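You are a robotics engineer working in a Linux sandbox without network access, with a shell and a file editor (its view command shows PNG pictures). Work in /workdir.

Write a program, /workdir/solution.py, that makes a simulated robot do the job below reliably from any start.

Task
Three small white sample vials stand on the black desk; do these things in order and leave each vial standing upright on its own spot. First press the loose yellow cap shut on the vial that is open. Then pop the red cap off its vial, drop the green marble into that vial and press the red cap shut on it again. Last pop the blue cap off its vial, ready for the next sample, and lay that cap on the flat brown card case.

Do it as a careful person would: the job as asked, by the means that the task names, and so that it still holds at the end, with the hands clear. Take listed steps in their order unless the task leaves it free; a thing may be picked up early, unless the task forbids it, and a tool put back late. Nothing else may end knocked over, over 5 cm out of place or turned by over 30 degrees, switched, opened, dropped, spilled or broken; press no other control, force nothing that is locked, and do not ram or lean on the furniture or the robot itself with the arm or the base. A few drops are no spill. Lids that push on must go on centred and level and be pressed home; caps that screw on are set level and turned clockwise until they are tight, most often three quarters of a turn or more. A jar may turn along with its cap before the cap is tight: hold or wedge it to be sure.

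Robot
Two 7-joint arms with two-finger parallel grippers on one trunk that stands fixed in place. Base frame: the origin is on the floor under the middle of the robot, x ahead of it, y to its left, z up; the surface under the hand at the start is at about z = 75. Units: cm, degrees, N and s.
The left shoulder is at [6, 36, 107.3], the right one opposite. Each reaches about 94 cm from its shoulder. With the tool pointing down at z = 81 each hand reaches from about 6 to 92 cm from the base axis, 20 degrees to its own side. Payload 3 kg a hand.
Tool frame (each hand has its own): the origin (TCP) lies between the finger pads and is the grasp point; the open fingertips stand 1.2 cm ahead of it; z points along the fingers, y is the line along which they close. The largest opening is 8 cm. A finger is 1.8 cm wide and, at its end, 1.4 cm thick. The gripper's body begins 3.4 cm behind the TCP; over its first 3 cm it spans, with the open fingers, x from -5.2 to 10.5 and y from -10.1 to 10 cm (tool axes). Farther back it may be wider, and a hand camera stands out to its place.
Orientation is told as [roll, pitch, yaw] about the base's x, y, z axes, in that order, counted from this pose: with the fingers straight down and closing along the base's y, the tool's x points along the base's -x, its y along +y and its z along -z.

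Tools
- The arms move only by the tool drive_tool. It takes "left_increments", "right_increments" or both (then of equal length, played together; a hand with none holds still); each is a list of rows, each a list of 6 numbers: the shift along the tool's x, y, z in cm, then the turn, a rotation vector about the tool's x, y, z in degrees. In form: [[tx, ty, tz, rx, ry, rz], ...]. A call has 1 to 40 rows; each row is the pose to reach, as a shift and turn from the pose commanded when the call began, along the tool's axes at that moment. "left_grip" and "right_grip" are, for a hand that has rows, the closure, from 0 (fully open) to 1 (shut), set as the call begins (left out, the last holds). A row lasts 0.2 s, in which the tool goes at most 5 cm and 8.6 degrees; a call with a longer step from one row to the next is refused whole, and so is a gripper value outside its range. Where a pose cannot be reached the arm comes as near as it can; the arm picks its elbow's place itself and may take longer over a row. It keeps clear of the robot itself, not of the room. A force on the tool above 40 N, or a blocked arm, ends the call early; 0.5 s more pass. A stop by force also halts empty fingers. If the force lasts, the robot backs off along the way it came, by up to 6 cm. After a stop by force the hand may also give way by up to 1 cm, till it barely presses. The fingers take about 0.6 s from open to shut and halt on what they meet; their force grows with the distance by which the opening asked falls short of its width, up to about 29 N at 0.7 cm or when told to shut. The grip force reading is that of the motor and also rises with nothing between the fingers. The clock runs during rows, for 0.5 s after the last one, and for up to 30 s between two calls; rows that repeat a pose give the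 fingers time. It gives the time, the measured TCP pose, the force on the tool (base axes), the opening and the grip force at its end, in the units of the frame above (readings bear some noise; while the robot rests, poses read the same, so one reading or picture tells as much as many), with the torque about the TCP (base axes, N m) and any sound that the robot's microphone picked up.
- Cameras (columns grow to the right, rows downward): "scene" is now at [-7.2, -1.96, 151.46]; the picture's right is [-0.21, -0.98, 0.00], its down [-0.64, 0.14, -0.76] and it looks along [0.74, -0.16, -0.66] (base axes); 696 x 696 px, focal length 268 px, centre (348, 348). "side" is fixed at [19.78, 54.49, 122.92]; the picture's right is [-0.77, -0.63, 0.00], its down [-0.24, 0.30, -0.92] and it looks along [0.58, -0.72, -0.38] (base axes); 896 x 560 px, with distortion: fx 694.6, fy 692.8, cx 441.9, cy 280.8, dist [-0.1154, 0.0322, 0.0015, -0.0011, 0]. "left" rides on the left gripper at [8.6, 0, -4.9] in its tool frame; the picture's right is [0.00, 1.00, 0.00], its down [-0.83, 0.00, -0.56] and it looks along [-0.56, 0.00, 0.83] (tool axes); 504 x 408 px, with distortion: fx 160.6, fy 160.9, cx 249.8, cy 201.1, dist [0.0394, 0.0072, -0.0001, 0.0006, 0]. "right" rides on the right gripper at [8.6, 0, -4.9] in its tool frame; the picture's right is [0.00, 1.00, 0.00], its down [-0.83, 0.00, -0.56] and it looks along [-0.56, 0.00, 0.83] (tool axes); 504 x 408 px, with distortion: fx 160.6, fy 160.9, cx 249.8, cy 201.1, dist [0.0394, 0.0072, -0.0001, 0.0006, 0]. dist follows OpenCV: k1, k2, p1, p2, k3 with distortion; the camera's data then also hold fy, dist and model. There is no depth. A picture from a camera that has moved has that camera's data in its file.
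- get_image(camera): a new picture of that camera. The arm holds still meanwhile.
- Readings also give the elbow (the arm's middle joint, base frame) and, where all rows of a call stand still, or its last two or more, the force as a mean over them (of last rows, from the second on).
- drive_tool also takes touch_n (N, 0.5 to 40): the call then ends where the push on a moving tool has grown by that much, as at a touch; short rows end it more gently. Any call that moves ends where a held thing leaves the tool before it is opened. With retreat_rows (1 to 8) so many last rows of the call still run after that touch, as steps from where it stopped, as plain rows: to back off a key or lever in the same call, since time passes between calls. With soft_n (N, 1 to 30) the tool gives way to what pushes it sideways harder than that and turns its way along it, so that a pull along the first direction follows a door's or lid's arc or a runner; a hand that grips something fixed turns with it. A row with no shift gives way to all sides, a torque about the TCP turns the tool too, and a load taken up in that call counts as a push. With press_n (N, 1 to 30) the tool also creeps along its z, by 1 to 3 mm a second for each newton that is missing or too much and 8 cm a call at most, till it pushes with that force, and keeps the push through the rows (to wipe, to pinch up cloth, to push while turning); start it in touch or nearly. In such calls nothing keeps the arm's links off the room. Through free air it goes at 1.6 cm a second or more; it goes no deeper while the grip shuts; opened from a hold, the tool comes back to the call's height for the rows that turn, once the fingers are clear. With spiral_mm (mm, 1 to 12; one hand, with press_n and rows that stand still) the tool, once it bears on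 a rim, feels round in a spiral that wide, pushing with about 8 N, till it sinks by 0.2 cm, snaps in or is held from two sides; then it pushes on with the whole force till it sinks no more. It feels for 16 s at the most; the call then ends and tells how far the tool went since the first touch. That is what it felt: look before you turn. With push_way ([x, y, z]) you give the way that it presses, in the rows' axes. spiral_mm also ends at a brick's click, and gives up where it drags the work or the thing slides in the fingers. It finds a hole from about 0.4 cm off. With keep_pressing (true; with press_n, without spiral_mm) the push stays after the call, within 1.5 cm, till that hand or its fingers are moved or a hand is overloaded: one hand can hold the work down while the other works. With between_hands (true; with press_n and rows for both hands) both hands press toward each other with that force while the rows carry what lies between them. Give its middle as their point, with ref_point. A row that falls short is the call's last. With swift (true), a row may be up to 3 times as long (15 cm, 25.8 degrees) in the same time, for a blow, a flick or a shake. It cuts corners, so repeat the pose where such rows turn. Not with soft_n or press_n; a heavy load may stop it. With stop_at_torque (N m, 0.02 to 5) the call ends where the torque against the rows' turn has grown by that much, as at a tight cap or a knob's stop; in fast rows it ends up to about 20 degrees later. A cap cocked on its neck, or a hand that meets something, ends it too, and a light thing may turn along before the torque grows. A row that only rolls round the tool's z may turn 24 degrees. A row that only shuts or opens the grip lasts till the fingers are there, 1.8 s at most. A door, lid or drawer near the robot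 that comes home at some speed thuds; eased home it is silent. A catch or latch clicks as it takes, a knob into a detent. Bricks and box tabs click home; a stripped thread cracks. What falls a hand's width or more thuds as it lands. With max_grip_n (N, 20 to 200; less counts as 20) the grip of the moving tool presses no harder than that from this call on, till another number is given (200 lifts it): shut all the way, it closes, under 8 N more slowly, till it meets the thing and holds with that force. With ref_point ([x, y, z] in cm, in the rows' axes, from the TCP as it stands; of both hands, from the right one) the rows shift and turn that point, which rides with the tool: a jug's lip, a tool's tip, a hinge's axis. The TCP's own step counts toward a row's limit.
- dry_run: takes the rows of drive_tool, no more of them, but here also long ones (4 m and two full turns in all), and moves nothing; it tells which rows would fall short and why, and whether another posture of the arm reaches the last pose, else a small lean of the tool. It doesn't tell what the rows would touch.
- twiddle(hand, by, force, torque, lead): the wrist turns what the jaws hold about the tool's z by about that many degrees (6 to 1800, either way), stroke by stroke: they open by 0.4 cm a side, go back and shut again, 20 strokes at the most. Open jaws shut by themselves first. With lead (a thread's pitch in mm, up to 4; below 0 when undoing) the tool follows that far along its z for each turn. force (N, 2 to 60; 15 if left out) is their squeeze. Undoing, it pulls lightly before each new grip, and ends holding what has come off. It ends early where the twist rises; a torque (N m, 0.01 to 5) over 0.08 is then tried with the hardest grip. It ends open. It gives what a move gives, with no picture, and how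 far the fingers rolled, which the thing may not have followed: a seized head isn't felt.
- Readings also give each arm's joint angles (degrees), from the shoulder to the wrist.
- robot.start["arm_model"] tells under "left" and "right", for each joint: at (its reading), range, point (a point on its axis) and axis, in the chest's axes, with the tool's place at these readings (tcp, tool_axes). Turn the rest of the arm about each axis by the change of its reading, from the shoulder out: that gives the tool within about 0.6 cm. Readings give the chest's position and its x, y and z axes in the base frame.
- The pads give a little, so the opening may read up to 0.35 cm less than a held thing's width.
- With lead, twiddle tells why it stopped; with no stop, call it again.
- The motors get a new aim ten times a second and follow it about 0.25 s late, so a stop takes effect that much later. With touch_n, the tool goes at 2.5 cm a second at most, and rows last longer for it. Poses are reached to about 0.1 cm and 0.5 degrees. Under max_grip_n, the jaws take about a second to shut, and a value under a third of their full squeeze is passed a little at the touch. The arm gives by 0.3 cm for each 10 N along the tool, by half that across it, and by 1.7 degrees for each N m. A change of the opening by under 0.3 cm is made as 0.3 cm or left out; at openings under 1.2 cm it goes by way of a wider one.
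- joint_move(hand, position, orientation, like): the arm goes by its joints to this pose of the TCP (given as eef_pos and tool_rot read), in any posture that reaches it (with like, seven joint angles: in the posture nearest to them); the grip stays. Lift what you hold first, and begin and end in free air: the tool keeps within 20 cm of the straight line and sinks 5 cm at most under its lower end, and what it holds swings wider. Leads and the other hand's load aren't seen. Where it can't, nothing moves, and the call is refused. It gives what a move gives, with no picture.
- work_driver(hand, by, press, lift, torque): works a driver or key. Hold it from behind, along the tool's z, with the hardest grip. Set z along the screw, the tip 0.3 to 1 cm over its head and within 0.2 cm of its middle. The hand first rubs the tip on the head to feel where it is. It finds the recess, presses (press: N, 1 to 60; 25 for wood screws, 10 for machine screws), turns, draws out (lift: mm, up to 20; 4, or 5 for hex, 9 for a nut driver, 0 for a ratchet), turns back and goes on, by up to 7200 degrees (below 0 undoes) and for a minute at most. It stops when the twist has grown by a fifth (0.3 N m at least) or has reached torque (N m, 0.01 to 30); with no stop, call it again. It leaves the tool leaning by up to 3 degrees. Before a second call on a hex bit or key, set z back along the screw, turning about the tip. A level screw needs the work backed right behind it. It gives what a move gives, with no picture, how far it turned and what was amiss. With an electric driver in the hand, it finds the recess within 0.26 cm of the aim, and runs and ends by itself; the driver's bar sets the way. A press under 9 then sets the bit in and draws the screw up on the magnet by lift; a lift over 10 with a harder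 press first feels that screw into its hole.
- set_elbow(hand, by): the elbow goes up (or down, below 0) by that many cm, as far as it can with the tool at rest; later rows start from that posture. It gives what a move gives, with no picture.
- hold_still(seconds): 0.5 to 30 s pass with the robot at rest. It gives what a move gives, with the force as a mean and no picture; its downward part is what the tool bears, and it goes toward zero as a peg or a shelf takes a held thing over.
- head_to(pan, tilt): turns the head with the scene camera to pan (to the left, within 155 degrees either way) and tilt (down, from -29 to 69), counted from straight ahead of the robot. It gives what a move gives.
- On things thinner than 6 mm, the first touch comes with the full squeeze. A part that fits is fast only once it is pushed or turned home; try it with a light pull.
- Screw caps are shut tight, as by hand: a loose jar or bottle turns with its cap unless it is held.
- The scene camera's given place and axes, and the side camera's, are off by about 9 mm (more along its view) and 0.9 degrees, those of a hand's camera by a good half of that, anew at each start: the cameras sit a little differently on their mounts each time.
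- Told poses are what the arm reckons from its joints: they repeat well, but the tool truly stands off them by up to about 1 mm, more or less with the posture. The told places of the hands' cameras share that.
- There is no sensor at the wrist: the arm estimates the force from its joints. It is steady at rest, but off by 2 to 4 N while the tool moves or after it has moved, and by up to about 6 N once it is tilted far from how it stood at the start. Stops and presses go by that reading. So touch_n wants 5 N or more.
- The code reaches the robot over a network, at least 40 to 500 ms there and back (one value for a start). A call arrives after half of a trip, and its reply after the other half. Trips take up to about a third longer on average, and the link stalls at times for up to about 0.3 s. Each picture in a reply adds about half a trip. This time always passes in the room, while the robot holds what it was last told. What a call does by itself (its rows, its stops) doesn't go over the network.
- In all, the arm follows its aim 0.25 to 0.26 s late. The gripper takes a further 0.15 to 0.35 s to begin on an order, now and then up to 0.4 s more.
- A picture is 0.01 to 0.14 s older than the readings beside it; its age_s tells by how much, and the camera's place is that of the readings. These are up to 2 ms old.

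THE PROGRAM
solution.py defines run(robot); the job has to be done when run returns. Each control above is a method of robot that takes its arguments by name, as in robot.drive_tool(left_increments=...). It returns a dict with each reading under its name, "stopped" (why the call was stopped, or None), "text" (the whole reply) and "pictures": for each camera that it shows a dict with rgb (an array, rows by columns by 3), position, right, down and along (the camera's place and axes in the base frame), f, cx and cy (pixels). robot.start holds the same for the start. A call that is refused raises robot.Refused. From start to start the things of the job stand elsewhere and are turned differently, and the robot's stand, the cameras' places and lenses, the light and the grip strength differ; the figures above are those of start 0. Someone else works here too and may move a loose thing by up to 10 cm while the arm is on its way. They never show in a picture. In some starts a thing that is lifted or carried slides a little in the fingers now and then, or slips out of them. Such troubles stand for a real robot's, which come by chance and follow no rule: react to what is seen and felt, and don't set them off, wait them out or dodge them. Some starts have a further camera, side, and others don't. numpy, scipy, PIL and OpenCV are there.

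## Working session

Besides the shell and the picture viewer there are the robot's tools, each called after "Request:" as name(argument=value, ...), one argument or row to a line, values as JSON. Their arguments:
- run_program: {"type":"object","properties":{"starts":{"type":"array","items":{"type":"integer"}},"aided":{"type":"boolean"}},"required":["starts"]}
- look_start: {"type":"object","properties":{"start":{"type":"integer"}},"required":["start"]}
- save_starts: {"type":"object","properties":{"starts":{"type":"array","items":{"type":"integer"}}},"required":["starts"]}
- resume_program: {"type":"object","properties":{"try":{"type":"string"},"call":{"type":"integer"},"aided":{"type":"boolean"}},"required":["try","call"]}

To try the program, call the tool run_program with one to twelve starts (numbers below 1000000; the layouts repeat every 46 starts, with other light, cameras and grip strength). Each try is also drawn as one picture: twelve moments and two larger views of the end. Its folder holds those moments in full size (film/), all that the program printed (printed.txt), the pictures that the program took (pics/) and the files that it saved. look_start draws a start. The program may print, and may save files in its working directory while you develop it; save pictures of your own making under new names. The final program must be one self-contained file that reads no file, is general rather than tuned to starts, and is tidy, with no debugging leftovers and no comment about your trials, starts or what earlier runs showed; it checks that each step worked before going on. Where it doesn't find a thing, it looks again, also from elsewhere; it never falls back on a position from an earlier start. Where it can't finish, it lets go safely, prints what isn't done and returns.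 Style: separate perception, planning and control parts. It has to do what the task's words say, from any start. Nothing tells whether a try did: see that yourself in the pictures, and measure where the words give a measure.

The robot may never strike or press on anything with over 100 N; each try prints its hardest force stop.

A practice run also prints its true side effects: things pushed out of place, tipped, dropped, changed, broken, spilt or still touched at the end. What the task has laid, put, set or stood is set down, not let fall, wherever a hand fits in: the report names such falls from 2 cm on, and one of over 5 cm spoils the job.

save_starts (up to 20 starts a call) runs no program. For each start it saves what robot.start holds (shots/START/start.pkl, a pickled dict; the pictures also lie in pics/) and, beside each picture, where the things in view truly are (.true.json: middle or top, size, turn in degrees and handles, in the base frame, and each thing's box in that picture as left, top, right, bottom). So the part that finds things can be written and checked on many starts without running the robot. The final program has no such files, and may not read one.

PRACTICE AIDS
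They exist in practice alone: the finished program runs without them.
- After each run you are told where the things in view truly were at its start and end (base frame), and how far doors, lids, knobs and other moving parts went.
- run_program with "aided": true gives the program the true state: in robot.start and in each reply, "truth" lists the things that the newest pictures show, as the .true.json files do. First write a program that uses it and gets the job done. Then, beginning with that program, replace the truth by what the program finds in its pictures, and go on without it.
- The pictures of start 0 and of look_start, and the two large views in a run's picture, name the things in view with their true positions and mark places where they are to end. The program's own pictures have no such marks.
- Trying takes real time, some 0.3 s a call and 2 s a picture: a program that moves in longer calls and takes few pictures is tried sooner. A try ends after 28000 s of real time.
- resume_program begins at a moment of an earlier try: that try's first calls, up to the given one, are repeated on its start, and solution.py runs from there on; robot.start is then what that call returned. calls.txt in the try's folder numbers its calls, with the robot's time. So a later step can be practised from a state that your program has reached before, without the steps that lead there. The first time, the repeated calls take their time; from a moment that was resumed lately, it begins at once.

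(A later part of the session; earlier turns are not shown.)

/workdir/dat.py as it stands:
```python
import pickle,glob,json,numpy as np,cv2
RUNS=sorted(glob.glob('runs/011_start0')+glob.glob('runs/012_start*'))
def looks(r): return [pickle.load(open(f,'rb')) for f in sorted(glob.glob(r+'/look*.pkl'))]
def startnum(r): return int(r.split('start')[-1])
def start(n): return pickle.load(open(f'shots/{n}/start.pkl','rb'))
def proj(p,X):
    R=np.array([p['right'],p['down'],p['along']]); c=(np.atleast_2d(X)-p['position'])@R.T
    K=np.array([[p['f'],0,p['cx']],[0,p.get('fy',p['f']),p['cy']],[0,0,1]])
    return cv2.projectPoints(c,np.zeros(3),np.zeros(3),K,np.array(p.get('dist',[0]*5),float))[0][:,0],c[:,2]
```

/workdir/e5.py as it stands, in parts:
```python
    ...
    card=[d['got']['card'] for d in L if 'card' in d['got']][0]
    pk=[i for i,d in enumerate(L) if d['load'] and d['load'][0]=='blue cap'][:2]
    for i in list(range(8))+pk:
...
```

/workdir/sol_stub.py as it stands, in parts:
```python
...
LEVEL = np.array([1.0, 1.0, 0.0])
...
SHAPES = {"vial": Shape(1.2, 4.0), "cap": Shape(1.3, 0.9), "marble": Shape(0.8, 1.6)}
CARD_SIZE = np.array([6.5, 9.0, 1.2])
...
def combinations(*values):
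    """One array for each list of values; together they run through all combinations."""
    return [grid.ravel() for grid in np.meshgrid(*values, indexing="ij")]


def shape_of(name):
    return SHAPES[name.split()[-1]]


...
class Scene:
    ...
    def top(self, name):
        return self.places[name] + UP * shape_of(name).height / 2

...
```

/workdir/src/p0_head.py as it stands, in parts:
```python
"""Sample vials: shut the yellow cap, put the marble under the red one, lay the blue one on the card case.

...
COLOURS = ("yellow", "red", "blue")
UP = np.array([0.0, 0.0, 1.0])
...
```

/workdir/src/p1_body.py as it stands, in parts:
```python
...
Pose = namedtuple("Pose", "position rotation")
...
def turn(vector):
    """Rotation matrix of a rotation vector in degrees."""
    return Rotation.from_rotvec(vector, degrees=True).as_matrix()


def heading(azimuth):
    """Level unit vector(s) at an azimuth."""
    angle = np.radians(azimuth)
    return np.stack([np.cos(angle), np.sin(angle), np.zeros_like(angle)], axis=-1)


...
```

View /workdir/v/b.png

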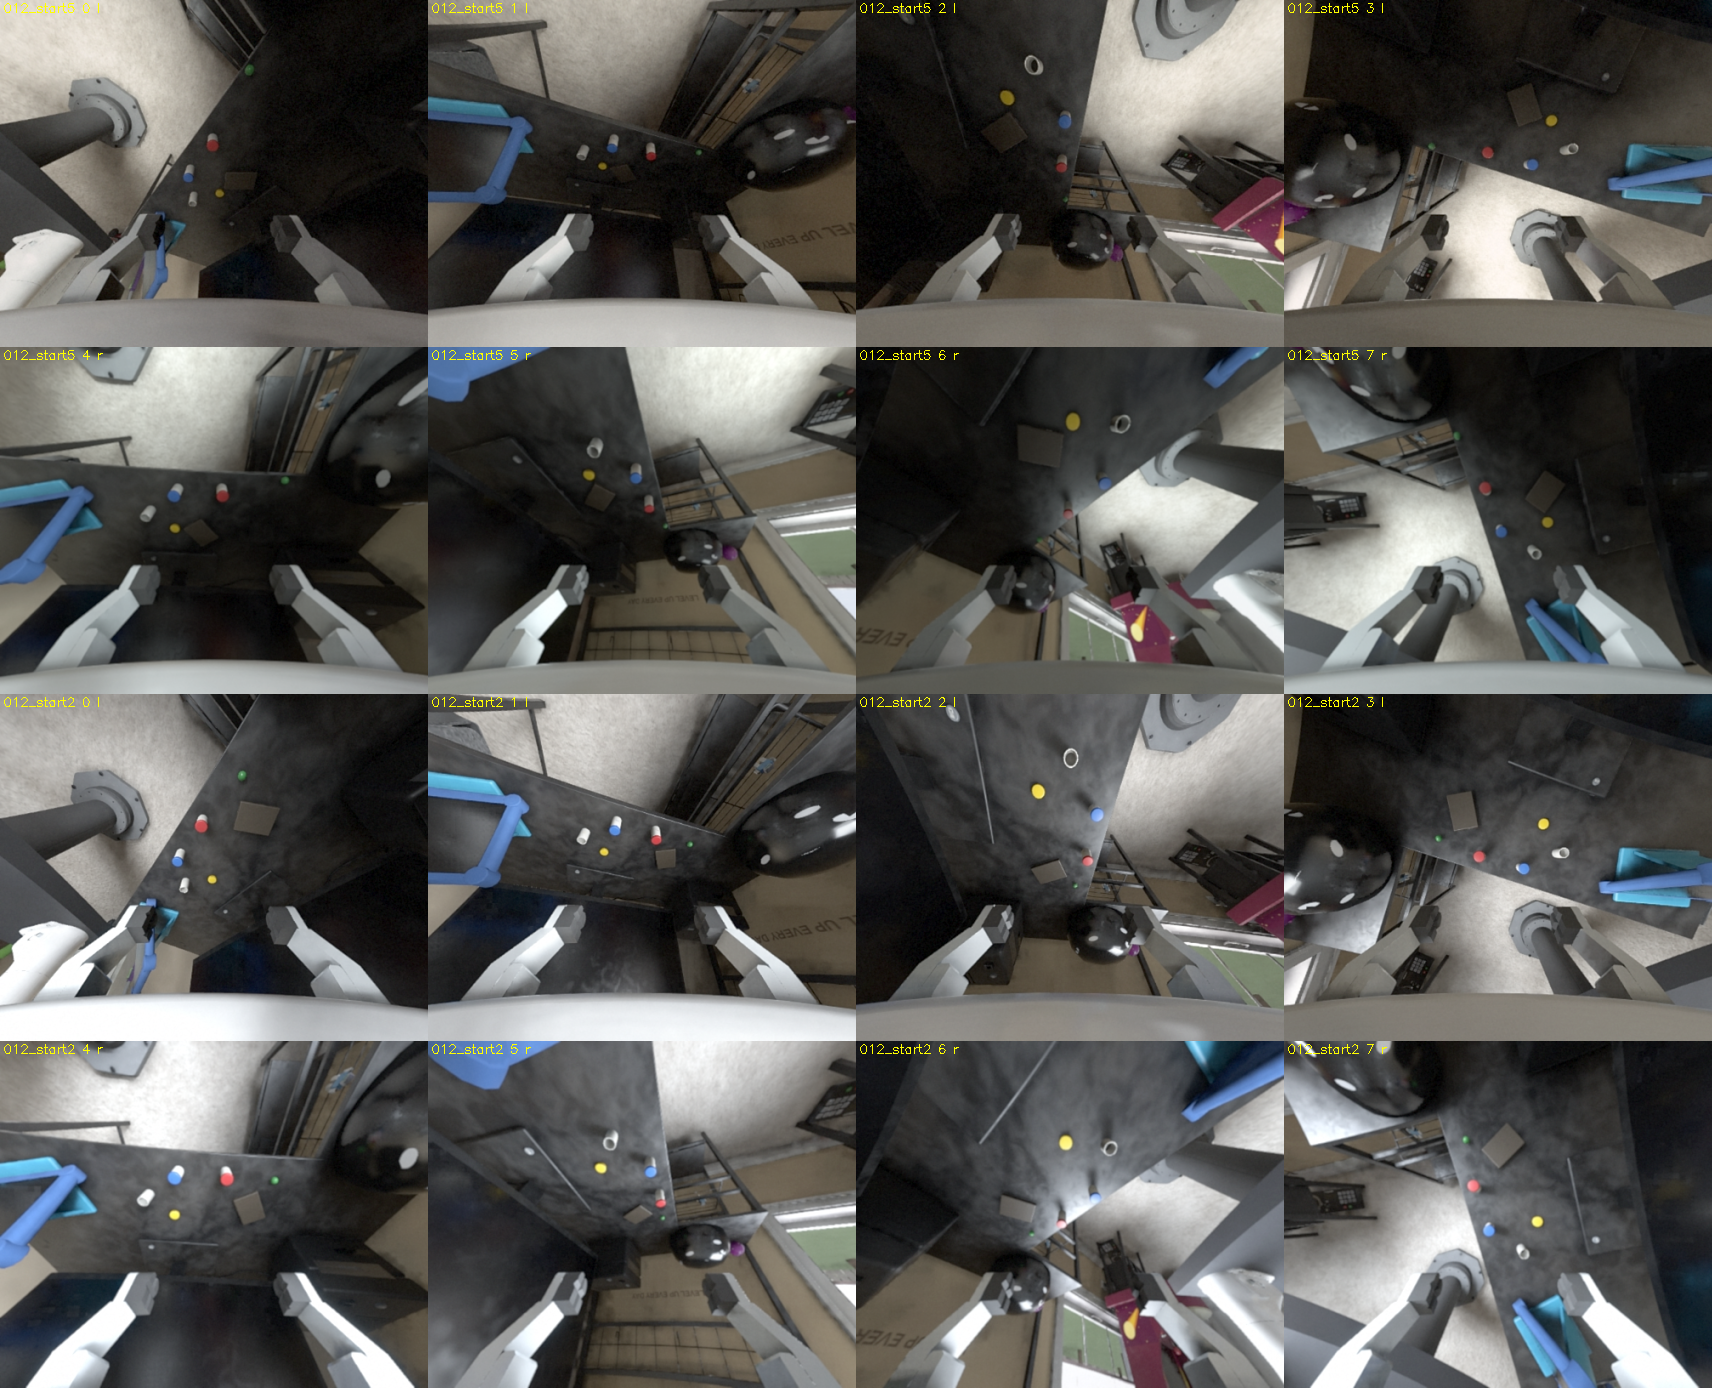

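```bash
cd /workdir && cp -r src src_bak1 && cat > src/p2_vision.py <<'E'


# ======================================================================================
# Perception
# ======================================================================================

# ---- pictures ----

def mounted(told, mount):
    """A camera's true pose from its told one and its mount's error: a shift, then a rotation vector."""
    return Pose(told.position + told.rotation @ mount[:3], told.rotation @ turn(mount[3:]))


def hit_plane(origins, rays, height):
    """Where falling rays reach a height."""
    return origins + rays * ((height - origins[..., 2]) / np.minimum(rays[..., 2], -1e-3))[..., None]


class View:
    """A picture and the geometry of its camera."""

    def __init__(self, source, picture, mount):
        self.source = source
        self.rgb = picture["rgb"].astype(np.float32)
        self.told = Pose(picture["position"], np.column_stack([picture["right"], picture["down"], picture["along"]]))
        self.camera = mounted(self.told, mount)
        self.focus = np.array([picture["f"], picture.get("fy", picture["f"])])
        self.centre = np.array([picture["cx"], picture["cy"]])
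        self.distortion = picture.get("dist", np.zeros(5))

    def distort(self, slopes):
        (k1, k2, p1, p2, k3), x, y = self.distortion, slopes[..., 0], slopes[..., 1]
        square = np.minimum(x * x + y * y, 5.0)
        radial = 1 + square * (k1 + square * (k2 + square * k3))
        return np.stack([x * radial + 2 * p1 * x * y + p2 * (square + 2 * x * x),
                         y * radial + 2 * p2 * x * y + p1 * (square + 2 * y * y)], axis=-1)

    def project(self, points):
        local = (points - self.camera.position) @ self.camera.rotation
        slopes = np.where(local[..., 2:] > 0, local[..., :2] / np.maximum(local[..., 2:], 1e-3), 9.0)
        return self.distort(np.clip(slopes, -9, 9)) * self.focus + self.centre

    def on_plane(self, pixel, height):
        """The point at a height that the pixel shows."""
        wanted = slopes = (pixel - self.centre) / self.focus
        for _ in range(10):
            slopes = slopes + 0.7 * (wanted - self.distort(slopes))
        return hit_plane(self.camera.position, self.camera.rotation @ np.append(slopes, 1.0), height)

    def resolution(self, point):
        """The size of a pixel at a point."""
        return np.linalg.norm(point - self.camera.position) / self.focus[0]


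def sample(image, pixels):
    """A one-channel image's values at the pixels; NaN outside it."""
    return map_coordinates(image, pixels.reshape(-1, 2).T[::-1], order=1, cval=np.nan).reshape(pixels.shape[:-1])


# ---- coloured things, by their outlines ----

HUES = {"yellow cap": 51.0, "red cap": -1.0, "blue cap": 219.0, "marble": 124.0}
NORMALS = heading(np.arange(0.0, 360.0, 10.0))[:, :2]
CIRCLE = heading(np.arange(0.0, 360.0, 15.0))
OUTLINES = {    # points on the surfaces, about the centres
    "cap": np.vstack([CIRCLE * radius + UP * height for radius, height in ((1.26, -0.45), (1.28, 0.3), (1.15, 0.45))]),
    "marble": np.vstack([0.8 * (CIRCLE * np.cos(angle) + UP * np.sin(angle)) for angle in np.linspace(-1.5, 1.5, 13)]),
}

Finding = namedtuple("Finding", "centre merit yaw", defaults=[None])


def chroma(rgb, hue):
    """The colours' strength along a hue and across it."""
    angles = np.radians(hue - np.array([0, 120, 240], np.float32))
    return rgb @ np.cos(angles), rgb @ np.sin(angles)


def hue_mask(rgb, hue, spread, saturation):
    along, across = chroma(rgb, hue)
    return ((along > saturation * rgb.max(axis=-1) + 2.5) & (np.abs(across) < spread * along + 1.5)).astype(np.uint8)


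def patches(view, hue):
    """For each patch of the hue, how far it extends in the picture along each of the NORMALS."""
    smooth = cv2.GaussianBlur(view.rgb, (0, 0), 0.7)
    borders = cv2.findContours(hue_mask(smooth, hue, 0.3, 0.2), cv2.RETR_EXTERNAL, cv2.CHAIN_APPROX_NONE)[0]
    strength = chroma(smooth, hue)[0]
    return [sharp_extents(strength, border[:, 0].astype(float))
            for border in borders if 8 <= cv2.contourArea(border) <= 12000]


def sharp_extents(strength, border):
    """A patch's extents to a fraction of a pixel: where its colour fades fastest near its rough border."""
    reach = border @ NORMALS.T
    nearness = np.exp(3 * (reach - reach.max(axis=0)))
    tips = nearness.T @ border / nearness.sum(axis=0)[:, None]
    offsets = np.arange(-2.5, 2.6, 0.25)
    profiles = np.nan_to_num(sample(strength, tips[:, None] + offsets[:, None] * NORMALS[:, None]))
    fading = np.maximum(profiles[:, :-1] - profiles[:, 1:], 1e-3) ** 2
    return np.sum(tips * NORMALS, axis=1) + fading @ (offsets[:-1] + 0.125) / fading.sum(axis=1)


def patch_centre(extents):
    return 2 * extents @ NORMALS / len(NORMALS)


def fit_outline(view, extents, outline, height):
    """Fit a shape whose centre is at a known height to a patch, part of which may be hidden.

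    The merit is the share of the shape's outline that the patch bears out, less where the patch overflows it.
    """
    pixel = patch_centre(extents)
    design = np.column_stack([NORMALS, np.ones(len(NORMALS))])
    for leeway in (4.0, 2.0, 1.5, 1.0, 1.0, 1.0):
        expected = (view.project(view.on_plane(pixel, height) + outline) @ NORMALS.T).max(axis=0)
        tolerance, excess = 0.3 + 0.025 * expected.mean(), extents - expected
        weights = 1 / (1 + (np.minimum(excess, 0) / (leeway * tolerance)) ** 2)
        step = np.linalg.lstsq(np.vstack([design * weights[:, None], [0, 0, 2]]), np.append(excess * weights, 0),
                               rcond=None)[0]
        pixel = pixel + step[:2]
    errors = (excess - NORMALS @ step[:2] - np.clip(step[2], -tolerance, tolerance)) / tolerance
    return Finding(view.on_plane(pixel, height), np.mean(np.exp(-errors ** 2 / 4) - (errors > 3)))


# ---- the card case and the mouth of a vial, by the contrast along their edges ----

def best_match(view, image, around, reach, cell, templates, contrast):
    """Search the level plane round a point for the template that fits best.

    A template is a list of probes, each the offsets of a point that should be bright and of two that should be darker.
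    Tells for every place of the plane its point, its best merit (1 at the most) and the index of that template.
    """
    margin = int(np.abs(templates).max() / cell) + 2
    size = 2 * int(reach / cell) + 1
    ticks = cell * (np.arange(size + 2 * margin) - size // 2 - margin)
    points = around + np.stack(np.meshgrid(ticks, ticks, [0.0], indexing="ij"), axis=-1)[:, :, 0]
    plan = sample(image, view.project(points)) / contrast
    merits = np.zeros((len(templates), size, size), np.float32)
    for merit, probes in zip(merits, np.rint(templates[..., :2] / cell).astype(int) + margin):
        for probe in probes:
            bright, *flanks = (plan[i:i + size, j:j + size] for i, j in probe)
            merit += np.nan_to_num(np.tanh(bright - np.maximum(*flanks))) / len(probes)
    return points[margin:-margin, margin:-margin].reshape(-1, 3), merits.max(axis=0).ravel(), merits.argmax(axis=0).ravel()
E
cat > pv.py <<'E'
from scipy.ndimage import map_coordinates
src=''.join(open('src/'+f).read() for f in ('p0_head.py','p1_body.py','p2_vision.py'))
exec(src)
from dat import *
E
cat > e6.py <<'E'
from pv import *
import time
M=pickle.load(open('v/mounts.pkl','rb'))
def rim(fl): return (CIRCLE[:,None]*np.array([1.1,1.1-fl,1.1+fl])[:,None])[None]
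for r in RUNS:
    L=looks(r); out=[]
    for i,d in enumerate(L):
        for c in COLOURS:
            n=c+' vial'
            if c in d['shut'] or n not in d['got']: continue
            v=View(d['hand'],d['picture'],M[r,d['hand']]); top=d['got'][n]+2*UP
            dist=np.linalg.norm(v.camera.position-top)
            peek=i+1<len(L) and d['load'] and L[i+1]['load'] and (not L[i-1]['load']) and dist<16 and d['load'][0]!='blue cap'
            if not(i<8 or peek): continue
            img=np.log(cv2.GaussianBlur(v.rgb.mean(2),(0,0),.5)+8)
            fl=np.clip(2.2*v.resolution(top),.25,.5)
            t=time.time()
            P,m,_=best_match(v,img,np.append(top[:2]+[3,4],79),22,.12,rim(fl),.08)
            near=np.linalg.norm(P-top,axis=1)<1.0
            j=np.argmax(np.where(near,m,-9)); far=m[np.linalg.norm(P-top,axis=1)>2].max(); t=time.time()-t
            P2,m2,_=best_match(v,img,P[j],.3,.02,rim(fl),.15)
            out.append('%d:%.2f/%.2f e%.2f'%(i,m[j],far,np.linalg.norm(P2[m2.argmax()]-top)))
    print(r[5:],' | '.join(out),'%.2f'%t)
E
python e6.py
```

```text
011_start0 0:0.92/0.32 e0.26 | 1:0.49/0.30 e0.49 | 2:1.00/0.22 e0.04 | 3:0.94/0.27 e0.32 | 4:0.41/0.36 e0.39 | 5:0.30/0.23 e0.46 | 6:1.00/0.20 e0.13 | 7:0.93/0.33 e0.31 | 11:0.56/0.14 e0.10 | 26:1.00/0.22 e0.08 | 32:1.00/0.16 e0.10 0.03
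012_start1 0:0.50/0.45 e0.37 | 1:0.34/0.37 e0.33 | 2:1.00/0.23 e0.03 | 3:0.93/0.29 e0.39 | 4:0.81/0.36 e0.36 | 5:0.92/0.37 e0.12 | 6:1.00/0.33 e0.14 | 7:0.95/0.32 e0.34 | 11:0.69/0.28 e0.02 | 25:1.00/0.28 e0.06 | 31:0.99/0.19 e0.26 0.03
012_start2 0:0.30/0.31 e0.63 | 1:0.59/0.45 e0.45 | 2:1.00/0.21 e0.23 | 3:0.94/0.31 e0.56 | 4:0.39/0.33 e0.45 | 5:0.90/0.26 e0.13 | 6:1.00/0.26 e0.14 | 7:0.85/0.23 e0.40 | 11:0.78/0.12 e0.10 | 25:1.00/0.18 e0.07 | 31:1.00/0.22 e0.02 0.03
012_start3 0:0.38/0.37 e0.36 | 1:0.61/0.36 e0.50 | 2:1.00/0.22 e0.04 | 3:0.88/0.39 e0.35 | 4:0.80/0.27 e0.31 | 5:0.87/0.31 e0.33 | 6:1.00/0.34 e0.09 | 7:0.82/0.37 e0.17 | 11:0.76/0.16 e0.18 | 25:1.00/0.35 e0.08 | 31:1.00/0.25 e0.12 0.03
012_start4 0:0.75/0.46 e0.39 | 1:0.33/0.41 e0.50 | 2:0.94/0.34 e0.33 | 3:0.97/0.40 e0.38 | 4:0.79/0.37 e0.56 | 5:0.94/0.45 e0.34 | 6:1.00/0.25 e0.12 | 7:0.94/0.38 e0.52 | 11:0.96/0.12 e0.10 | 25:1.00/0.27 e0.04 | 31:1.00/0.24 e0.07 0.03
012_start5 0:0.70/0.44 e0.42 | 1:0.73/0.38 e0.48 | 2:1.00/0.31 e0.30 | 3:0.98/0.34 e0.24 | 4:0.54/0.42 e0.41 | 5:0.95/0.31 e0.25 | 6:0.98/0.28 e0.16 | 7:0.97/0.24 e0.35 | 11:0.86/0.14 e0.00 | 25:0.99/0.31 e0.03 | 31:1.00/0.18 e0.04 0.03
012_start7 0:0.48/0.32 e0.42 | 1:0.37/0.37 e0.42 | 2:1.00/0.23 e0.08 | 3:0.94/0.30 e0.30 | 4:0.75/0.27 e0.52 | 5:0.91/0.32 e0.28 | 6:1.00/0.21 e0.09 | 7:0.91/0.28 e0.43 | 11:0.71/0.12 e0.12 | 25:0.75/0.25 e0.12 | 31:1.00/0.21 e0.16 0.02
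```

```bash
cd /workdir && cat > e7.py <<'E'
from pv import *
M=pickle.load(open('v/mounts.pkl','rb'))
C48=heading(np.arange(0,360,7.5))
g=np.arange(-.7,.71,.02); GX,GY=combinations(g,g); GRID=np.column_stack([GX,GY,0*GX])
res={}
for r in RUNS:
    L=looks(r)
    for i,d in enumerate(L):
        for c in COLOURS:
            n=c+' vial'
            if c in d['shut'] or n not in d['got']: continue
            v=View(d['hand'],d['picture'],M[r,d['hand']]); top=d['got'][n]+2*UP
            dist=np.linalg.norm(v.camera.position-top)
            peek=i+1<len(L) and d['load'] and L[i+1]['load'] and (not L[i-1]['load']) and dist<16 and d['load'][0]!='blue cap'
            if not(i in(2,3,5,6,7) or peek): continue
            img=np.log(cv2.GaussianBlur(v.rgb.mean(2),(0,0),.5)+8); lin=cv2.GaussianBlur(v.rgb.mean(2),(0,0),.5)
            u=(v.camera.position-top)*LEVEL; off=np.linalg.norm(u); u/=off; w=np.cross(UP,u); px=v.resolution(top)
            def S(im,rad): return sample(im,v.project(top+GRID[:,None]+C48*rad))
            far=(C48@u*off<1.2)
            V={'ridge':(S(img,1.1)-.5*(S(img,1.1-2*px)+S(img,1.1+2*px))).mean(1),
               'ridgemin':(S(img,1.1)-np.maximum(S(img,1.1-2*px),S(img,1.1+2*px))).mean(1),
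               'outer':(S(lin,1.2-.6*px)-S(lin,1.2+.6*px))[:,far].mean(1),
               'outerlog':(S(img,1.2-.6*px)-S(img,1.2+.6*px))[:,far].mean(1),
               'outerall':(S(lin,1.2-.6*px)-S(lin,1.2+.6*px)).mean(1),
               'both':(S(lin,1.2-.6*px)-S(lin,1.2+.6*px)+S(lin,1.0+.6*px)-S(lin,1.0-.6*px)).mean(1)}
            for k,s in V.items():
                e=GRID[np.nanargmax(s)]; res.setdefault((k,'peek' if peek else 'far'),[]).append((e@u,e@w))
for k,a in sorted(res.items()):
    a=np.array(a); print(k,len(a),'mean',a.mean(0).round(3),'std',a.std(0).round(3),'max',np.abs(a).max(0).round(2))
E
python e7.py
```

```text
('both', 'far') 35 mean [ 0.078 -0.001] std [0.091 0.063] max [0.26 0.18]
('both', 'peek') 21 mean [ 0.005 -0.02 ] std [0.061 0.066] max [0.13 0.15]
('outer', 'far') 35 mean [-0.06  -0.009] std [0.093 0.062] max [0.28 0.19]
('outer', 'peek') 21 mean [ 0.003 -0.02 ] std [0.056 0.065] max [0.13 0.15]
('outerall', 'far') 35 mean [ 0.126 -0.004] std [0.213 0.069] max [0.96 0.17]
('outerall', 'peek') 21 mean [ 0.01 -0.02] std [0.06  0.065] max [0.13 0.15]
('outerlog', 'far') 35 mean [-0.114 -0.017] std [0.099 0.064] max [0.33 0.19]
('outerlog', 'peek') 21 mean [-0.011 -0.023] std [0.046 0.06 ] max [0.12 0.14]
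('ridge', 'far') 35 mean [ 0.086 -0.003] std [0.093 0.063] max [0.3  0.16]
('ridge', 'peek') 21 mean [-0.001 -0.024] std [0.052 0.063] max [0.13 0.14]
('ridgemin', 'far') 35 mean [0.162 0.007] std [0.134 0.082] max [0.46 0.17]
('ridgemin', 'peek') 21 mean [ 0.016 -0.02 ] std [0.063 0.066] max [0.15 0.13]
```

```bash
cd /workdir && python - <<'E'
s=open('src/p2_vision.py').read()
i=s.index('# ---- the card case and the mouth')
s=s[:i]+'''def find_coloured(view, name, rests):
    """Every way in which a patch could show the thing. A rest is a height of its centre, its outline and its yaw."""
    findings = []
    for extents in patches(view, HUES[name]):
        for height, outline, yaw in rests:
            radius = extents.mean() * view.resolution(view.on_plane(patch_centre(extents), height))
            if 0.4 < radius / shape_of(name).radius < 2.0:
                findings.append(fit_outline(view, extents, outline, height)._replace(yaw=yaw))
    return findings


def green_inside(view, mouth):
    """Whether something green lies in the vial with this mouth, judged against the white of its rim."""
    smooth = cv2.GaussianBlur(view.rgb, (0, 0), 1.0)
    greenness = (smooth[..., 1] - (smooth[..., 0] + smooth[..., 2]) / 2) / (smooth.mean(axis=2) + 8)
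    *inside, rim = sample(greenness, view.project(mouth + np.multiply.outer([0.25, 0.5, 0.75, RIM_RADIUS], CIRCLE)))
    return np.percentile(inside, 88) - np.median(rim) > 0.07


# ---- the card case and the mouth of a vial, by the contrast along their edges ----

RIM_RADIUS = 1.1


def match_templates(view, image, around, reach, cell, templates):
    """Slide templates over the level plane round a point; tells the points tried and each template's merit at each.

    A template is a list of probes, each the offsets of a point that should be bright and of two that should be
    darker. The merit nears 1 when all probes find a contrast well above 1.
    """
    margin, size = int(np.abs(templates).max() / cell) + 2, 2 * int(reach / cell) + 1
    ticks = cell * (np.arange(size + 2 * margin) - size // 2 - margin)
    points = around + np.stack(np.meshgrid(ticks, ticks, [0.0], indexing="ij"), axis=-1)[:, :, 0]
    plan = sample(image, view.project(points))
    merits = np.zeros((len(templates), size, size), np.float32)
    for merit, probes in zip(merits, np.rint(templates[..., :2] / cell).astype(int) + margin):
        for probe in probes:
            bright, *flanks = (plan[i:i + size, j:j + size] for i, j in probe)
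            merit += np.nan_to_num(np.tanh(bright - np.maximum(*flanks))) / len(probes)
    return points[margin:-margin, margin:-margin].reshape(-1, 3), merits.reshape(len(templates), -1)


def peaks(points, merits, expected):
    """Point, merit and template of the best match of all, and of the best one near the expected place."""
    regions = [True] if expected is None else [True, np.linalg.norm((points - expected) * LEVEL, axis=1) < 0.8]
    for region in regions:
        template, index = np.unravel_index(np.where(region, merits, -1).argmax(), merits.shape)
        yield points[index], merits[template, index], template


def rim_template(flank):
    return (CIRCLE[:, None] * (RIM_RADIUS + np.array([[0.0], [-flank], [flank]])))[None]


def find_rim(view, around, reach, expected):
    """Findings of an open vial, by the bright ring of its mouth. The search is round a point on the desk."""
    brightness = np.log(cv2.GaussianBlur(view.rgb.mean(axis=2), (0, 0), 0.5) + 8)
    height = UP * SHAPES["vial"].height
    flank = np.clip(2.2 * view.resolution(around + height if expected is None else expected), 0.25, 0.5)
    rough = match_templates(view, brightness / 0.08, around + height, reach, 0.12, rim_template(flank))
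    for point, merit, _ in peaks(*rough, expected):
        points, merits = match_templates(view, brightness / 3, point, 0.4, 0.02, rim_template(0.7 * flank))
        yield Finding(points[merits.argmax()] - height / 2, merit)


def card_templates(yaws, flank):
    steps = np.linspace(-0.8, 0.8, 7)
    sides = [(sign * np.eye(3)[axis], np.eye(3)[1 - axis]) for axis in (0, 1) for sign in (-1, 1)]
    probes = np.array([[(normal + step * along) * CARD_SIZE / 2 + normal * flank * side for side in (-1, 1, 2)]
                       for normal, along in sides for step in steps])
    return np.array([probes @ turn([0, 0, yaw]).T for yaw in yaws])


def find_card(view, around, reach, expected):
    """Findings of the card case, a rectangle of a warmer colour than the desk. The search is round a point on that."""
    smooth = cv2.GaussianBlur(view.rgb, (0, 0), 1.2)
    warmth = np.clip((smooth[..., 0] - smooth[..., 2]) / (smooth.mean(axis=2) + 8), -0.3, 0.7)
    height, yaws = UP * CARD_SIZE[2], np.arange(0.0, 180.0, 10.0)
    rough = match_templates(view, warmth / 0.04, around + height, reach, 0.3, card_templates(yaws, 0.55))
    for point, merit, template in peaks(*rough, expected):
        finer = yaws[template] + np.arange(-8.0, 8.1, 2.0)
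        point, _, template = next(peaks(*match_templates(view, warmth / 0.3, point, 0.6, 0.08,
                                                         card_templates(finer, 0.25)), None))
        yield Finding(point - height / 2, merit, finer[template])
'''
open('src/p2_vision.py','w').write(s)
E
cat > e8.py <<'E'
from pv import *
import time
M=pickle.load(open('v/mounts.pkl','rb'))
for r in RUNS:
    L=looks(r); out=[]; fp=[]; gr=[]; errs=[]; card=[d['got']['card'] for d in L if 'card' in d['got']][0]; yaw=[t['yaw'] for d in L for t in d['truth'] if t['name']=='card case'][0]
    for i,d in enumerate(L):
        v=View(d['hand'],d['picture'],M[r,d['hand']]); t=time.time()
        F=list(find_card(v,np.array([73,0,75.]),28,card)); t=time.time()-t
        if np.linalg.norm(F[0].centre-card)>1.5: fp.append((round(float(F[0].merit),2),i))
        if F[1].merit>.4: errs.append((np.linalg.norm(F[1].centre-card),abs((F[1].yaw-yaw+90)%180-90),F[1].merit))
        if i<8 or (d['load'] and d['load'][0]=='blue cap'): out.append('%d:%.2f'%(i,F[1].merit))
        if 'red' not in d['shut'] and 'red vial' in d['got']:
            top=d['got']['red vial']+2*UP; f=list(find_rim(v,top-4*UP,3,top))[1]
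            if f.merit>.4:
                smooth = cv2.GaussianBlur(v.rgb, (0, 0), 1.0)
                greenness = (smooth[..., 1] - (smooth[..., 0] + smooth[..., 2]) / 2) / (smooth.mean(axis=2) + 8)
                *inside, rim = sample(greenness, v.project(f.centre+2*UP + np.multiply.outer([0.25, 0.5, 0.75, RIM_RADIUS], CIRCLE)))
                gr.append('%d%s:%.2f'%(i,'*' if 'marble' in d['got'] and np.linalg.norm((d['got']['marble']-top)*LEVEL)<.6 and d['got']['marble'][2]<78 else '',np.percentile(inside, 88) - np.median(rim)))
    e=np.array(errs)
    print(r[5:],' '.join(out),'| fp',sorted(fp)[-3:],'| err',len(e),np.percentile(e[:,0],[50,90,100]).round(2),np.percentile(e[:,1],[50,100]),'%.2fs'%t); print('    green',' '.join(gr))
E
python e8.py
```

```text
011_start0 0:0.99 1:1.00 2:1.00 3:1.00 4:0.98 5:0.99 6:1.00 7:1.00 42:1.00 43:0.80 | fp [(0.74, 32), (0.76, 15), (0.76, 41)] | err 28 [0.51 1.08 1.29] [ 0. 90.] 0.08s
    green 21:0.04 22:0.04 26:0.04 28*:0.45 30*:0.04 32*:0.29
012_start1 0:1.00 1:0.99 2:1.00 3:1.00 4:1.00 5:0.99 6:0.95 7:1.00 40:0.92 41:0.79 | fp [(0.76, 15), (0.76, 22), (0.86, 12)] | err 30 [0.36 0.9  1.29] [ 1. 85.] 0.08s
    green 20:0.03 21:0.03 22:0.04 23:0.03 24:0.04 25:0.03 27*:0.39 28*:0.03 31*:0.31
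012_start2 0:1.00 1:0.99 2:0.99 3:1.00 4:1.00 5:0.99 6:0.99 7:1.00 40:0.81 41:0.76 | fp [(0.73, 35), (0.74, 18), (0.75, 34)] | err 37 [0.3  0.69 1.02] [ 1. 89.] 0.07s
    green 20:0.03 21:0.03 25:0.03 27*:0.33 28*:0.08 29*:0.04 30*:0.03 31*:0.33
012_start3 0:1.00 1:0.93 2:0.99 3:1.00 4:1.00 5:0.99 6:0.88 7:0.99 40:0.73 41:0.87 | fp [(0.79, 22), (0.79, 36), (0.81, 39)] | err 34 [0.32 0.96 1.32] [ 1. 83.] 0.08s
    green 25:0.04 27*:0.45 31*:0.40
012_start4 0:0.98 1:0.94 2:0.99 3:0.99 4:0.99 5:0.98 6:0.95 7:0.99 40:0.76 41:0.77 | fp [(0.76, 39), (0.78, 15), (0.85, 34)] | err 28 [0.38 0.75 0.83] [ 1. 55.] 0.08s
    green 25:0.03 27*:0.32 31*:0.23
012_start5 0:0.96 1:0.98 2:1.00 3:0.99 4:0.99 5:0.99 6:0.99 7:0.99 40:0.67 41:0.59 | fp [(0.78, 40), (0.79, 15), (0.81, 34)] | err 22 [0.36 0.89 1.29] [ 1. 19.] 0.07s
    green 25:0.03 27*:0.29 28*:0.10 29*:0.07 31*:0.34
012_start7 0:1.00 1:0.99 2:0.99 3:1.00 4:1.00 5:0.95 6:0.97 7:1.00 44:1.00 45:0.68 | fp [(0.75, 35), (0.77, 24), (0.79, 22)] | err 38 [0.39 0.74 1.26] [ 2. 10.] 0.07s
    green 25:0.01 27*:0.05 31*:0.41
```

```bash
cd /workdir && python - <<'E'
s=open('src/p2_vision.py').read()
i=s.index('def card_templates')
s=s[:i]+'''def card_templates(yaws):
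    sides = [(sign * np.eye(3)[axis], np.eye(3)[1 - axis]) for axis in (0, 1) for sign in (-1, 1)]
    probes = np.array([[(normal + step * along) * CARD_SIZE / 2 + normal * flank for flank in (-0.55, 0.65, 1.1)]
                       for normal, along in sides for step in np.linspace(-0.8, 0.8, 7)])
    return np.array([probes @ turn([0, 0, yaw]).T for yaw in yaws])


def find_card(view, around, reach, expected):
    """Findings of the card case, a rectangle of a warmer colour than the desk. The search is round a point on that."""
    smooth = cv2.GaussianBlur(view.rgb, (0, 0), 1.2)
    warmth = np.clip((smooth[..., 0] - smooth[..., 2]) / (smooth.mean(axis=2) + 8), -0.3, 0.7)
    yaws = np.arange(0.0, 180.0, 10.0)
    rough = match_templates(view, warmth / 0.04, around + UP * CARD_SIZE[2] / 2, reach, 0.3, card_templates(yaws))
    for point, merit, template in peaks(*rough, expected):
        finer = yaws[template] + np.arange(-12.0, 12.1, 2.0)
        points, merits = match_templates(view, warmth / 0.08, point, 0.9, 0.1, card_templates(finer))
        weights = softmax(merits / 0.01)
        yield Finding(weights.sum(axis=0) @ points, merit, weights.sum(axis=1) @ finer)
'''
s=s.replace('''    plan = sample(image, view.project(points))
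''','''    sight = view.camera.position - points
    steep = sight[..., 2] > 0.5 * np.linalg.norm(sight, axis=-1)
    plan = np.where(steep, sample(image, view.project(points)), np.nan)
''').replace('> 0.07','> 0.12')
open('src/p2_vision.py','w').write(s)
s=open('pv.py').read(); open('pv.py','w').write('from scipy.special import softmax\n'+s)
E
sed -i 's/F\[1\].merit>.4/F[1].merit>.55/; s/; print(.    green.,. ..join(gr))//' e8.py && python e8.py
```

```text
011_start0 0:0.98 1:1.00 2:1.00 3:1.00 4:0.98 5:0.99 6:0.99 7:1.00 42:1.00 43:0.81 | fp [(0.76, 16), (0.82, 15), (0.87, 14)] | err 22 [0.21 0.8  0.85] [1.32693254 7.81923024] 0.08s
012_start1 0:1.00 1:1.00 2:1.00 3:1.00 4:1.00 5:0.99 6:0.95 7:1.00 40:0.98 41:0.77 | fp [(0.8, 14), (0.81, 15), (0.83, 36)] | err 22 [0.32 0.65 0.8 ] [1.12064114 6.60251744] 0.08s
012_start2 0:1.00 1:0.99 2:0.99 3:1.00 4:1.00 5:0.98 6:0.99 7:1.00 40:0.81 41:0.74 | fp [(0.72, 35), (0.78, 18), (0.78, 34)] | err 31 [0.32 0.5  0.81] [0.50751604 4.83410228] 0.07s
012_start3 0:1.00 1:0.93 2:0.99 3:0.99 4:1.00 5:0.99 6:0.88 7:0.99 40:0.76 41:0.85 | fp [(0.81, 8), (0.82, 36), (0.86, 15)] | err 28 [0.27 0.57 1.53] [ 0.62354151 87.3252382 ] 0.08s
012_start4 0:0.97 1:0.94 2:0.98 3:0.99 4:0.99 5:0.98 6:0.93 7:0.99 40:0.78 41:0.77 | fp [(0.71, 14), (0.72, 34), (0.86, 15)] | err 23 [0.21 0.38 0.72] [0.55950407 5.64060105] 0.07s
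012_start5 0:0.97 1:0.99 2:1.00 3:0.99 4:0.99 5:0.99 6:0.99 7:0.99 40:0.71 41:0.53 | fp [(0.78, 35), (0.79, 14), (0.83, 15)] | err 20 [0.36 0.78 0.9 ] [ 0.93897363 70.12405121] 0.08s
012_start7 0:1.00 1:0.98 2:0.99 3:1.00 4:1.00 5:0.96 6:0.97 7:1.00 44:1.00 45:0.76 | fp [(0.7, 18), (0.72, 35), (0.78, 34)] | err 31 [0.47 0.87 1.03] [ 0.97170145 10.11042278] 0.07s
```

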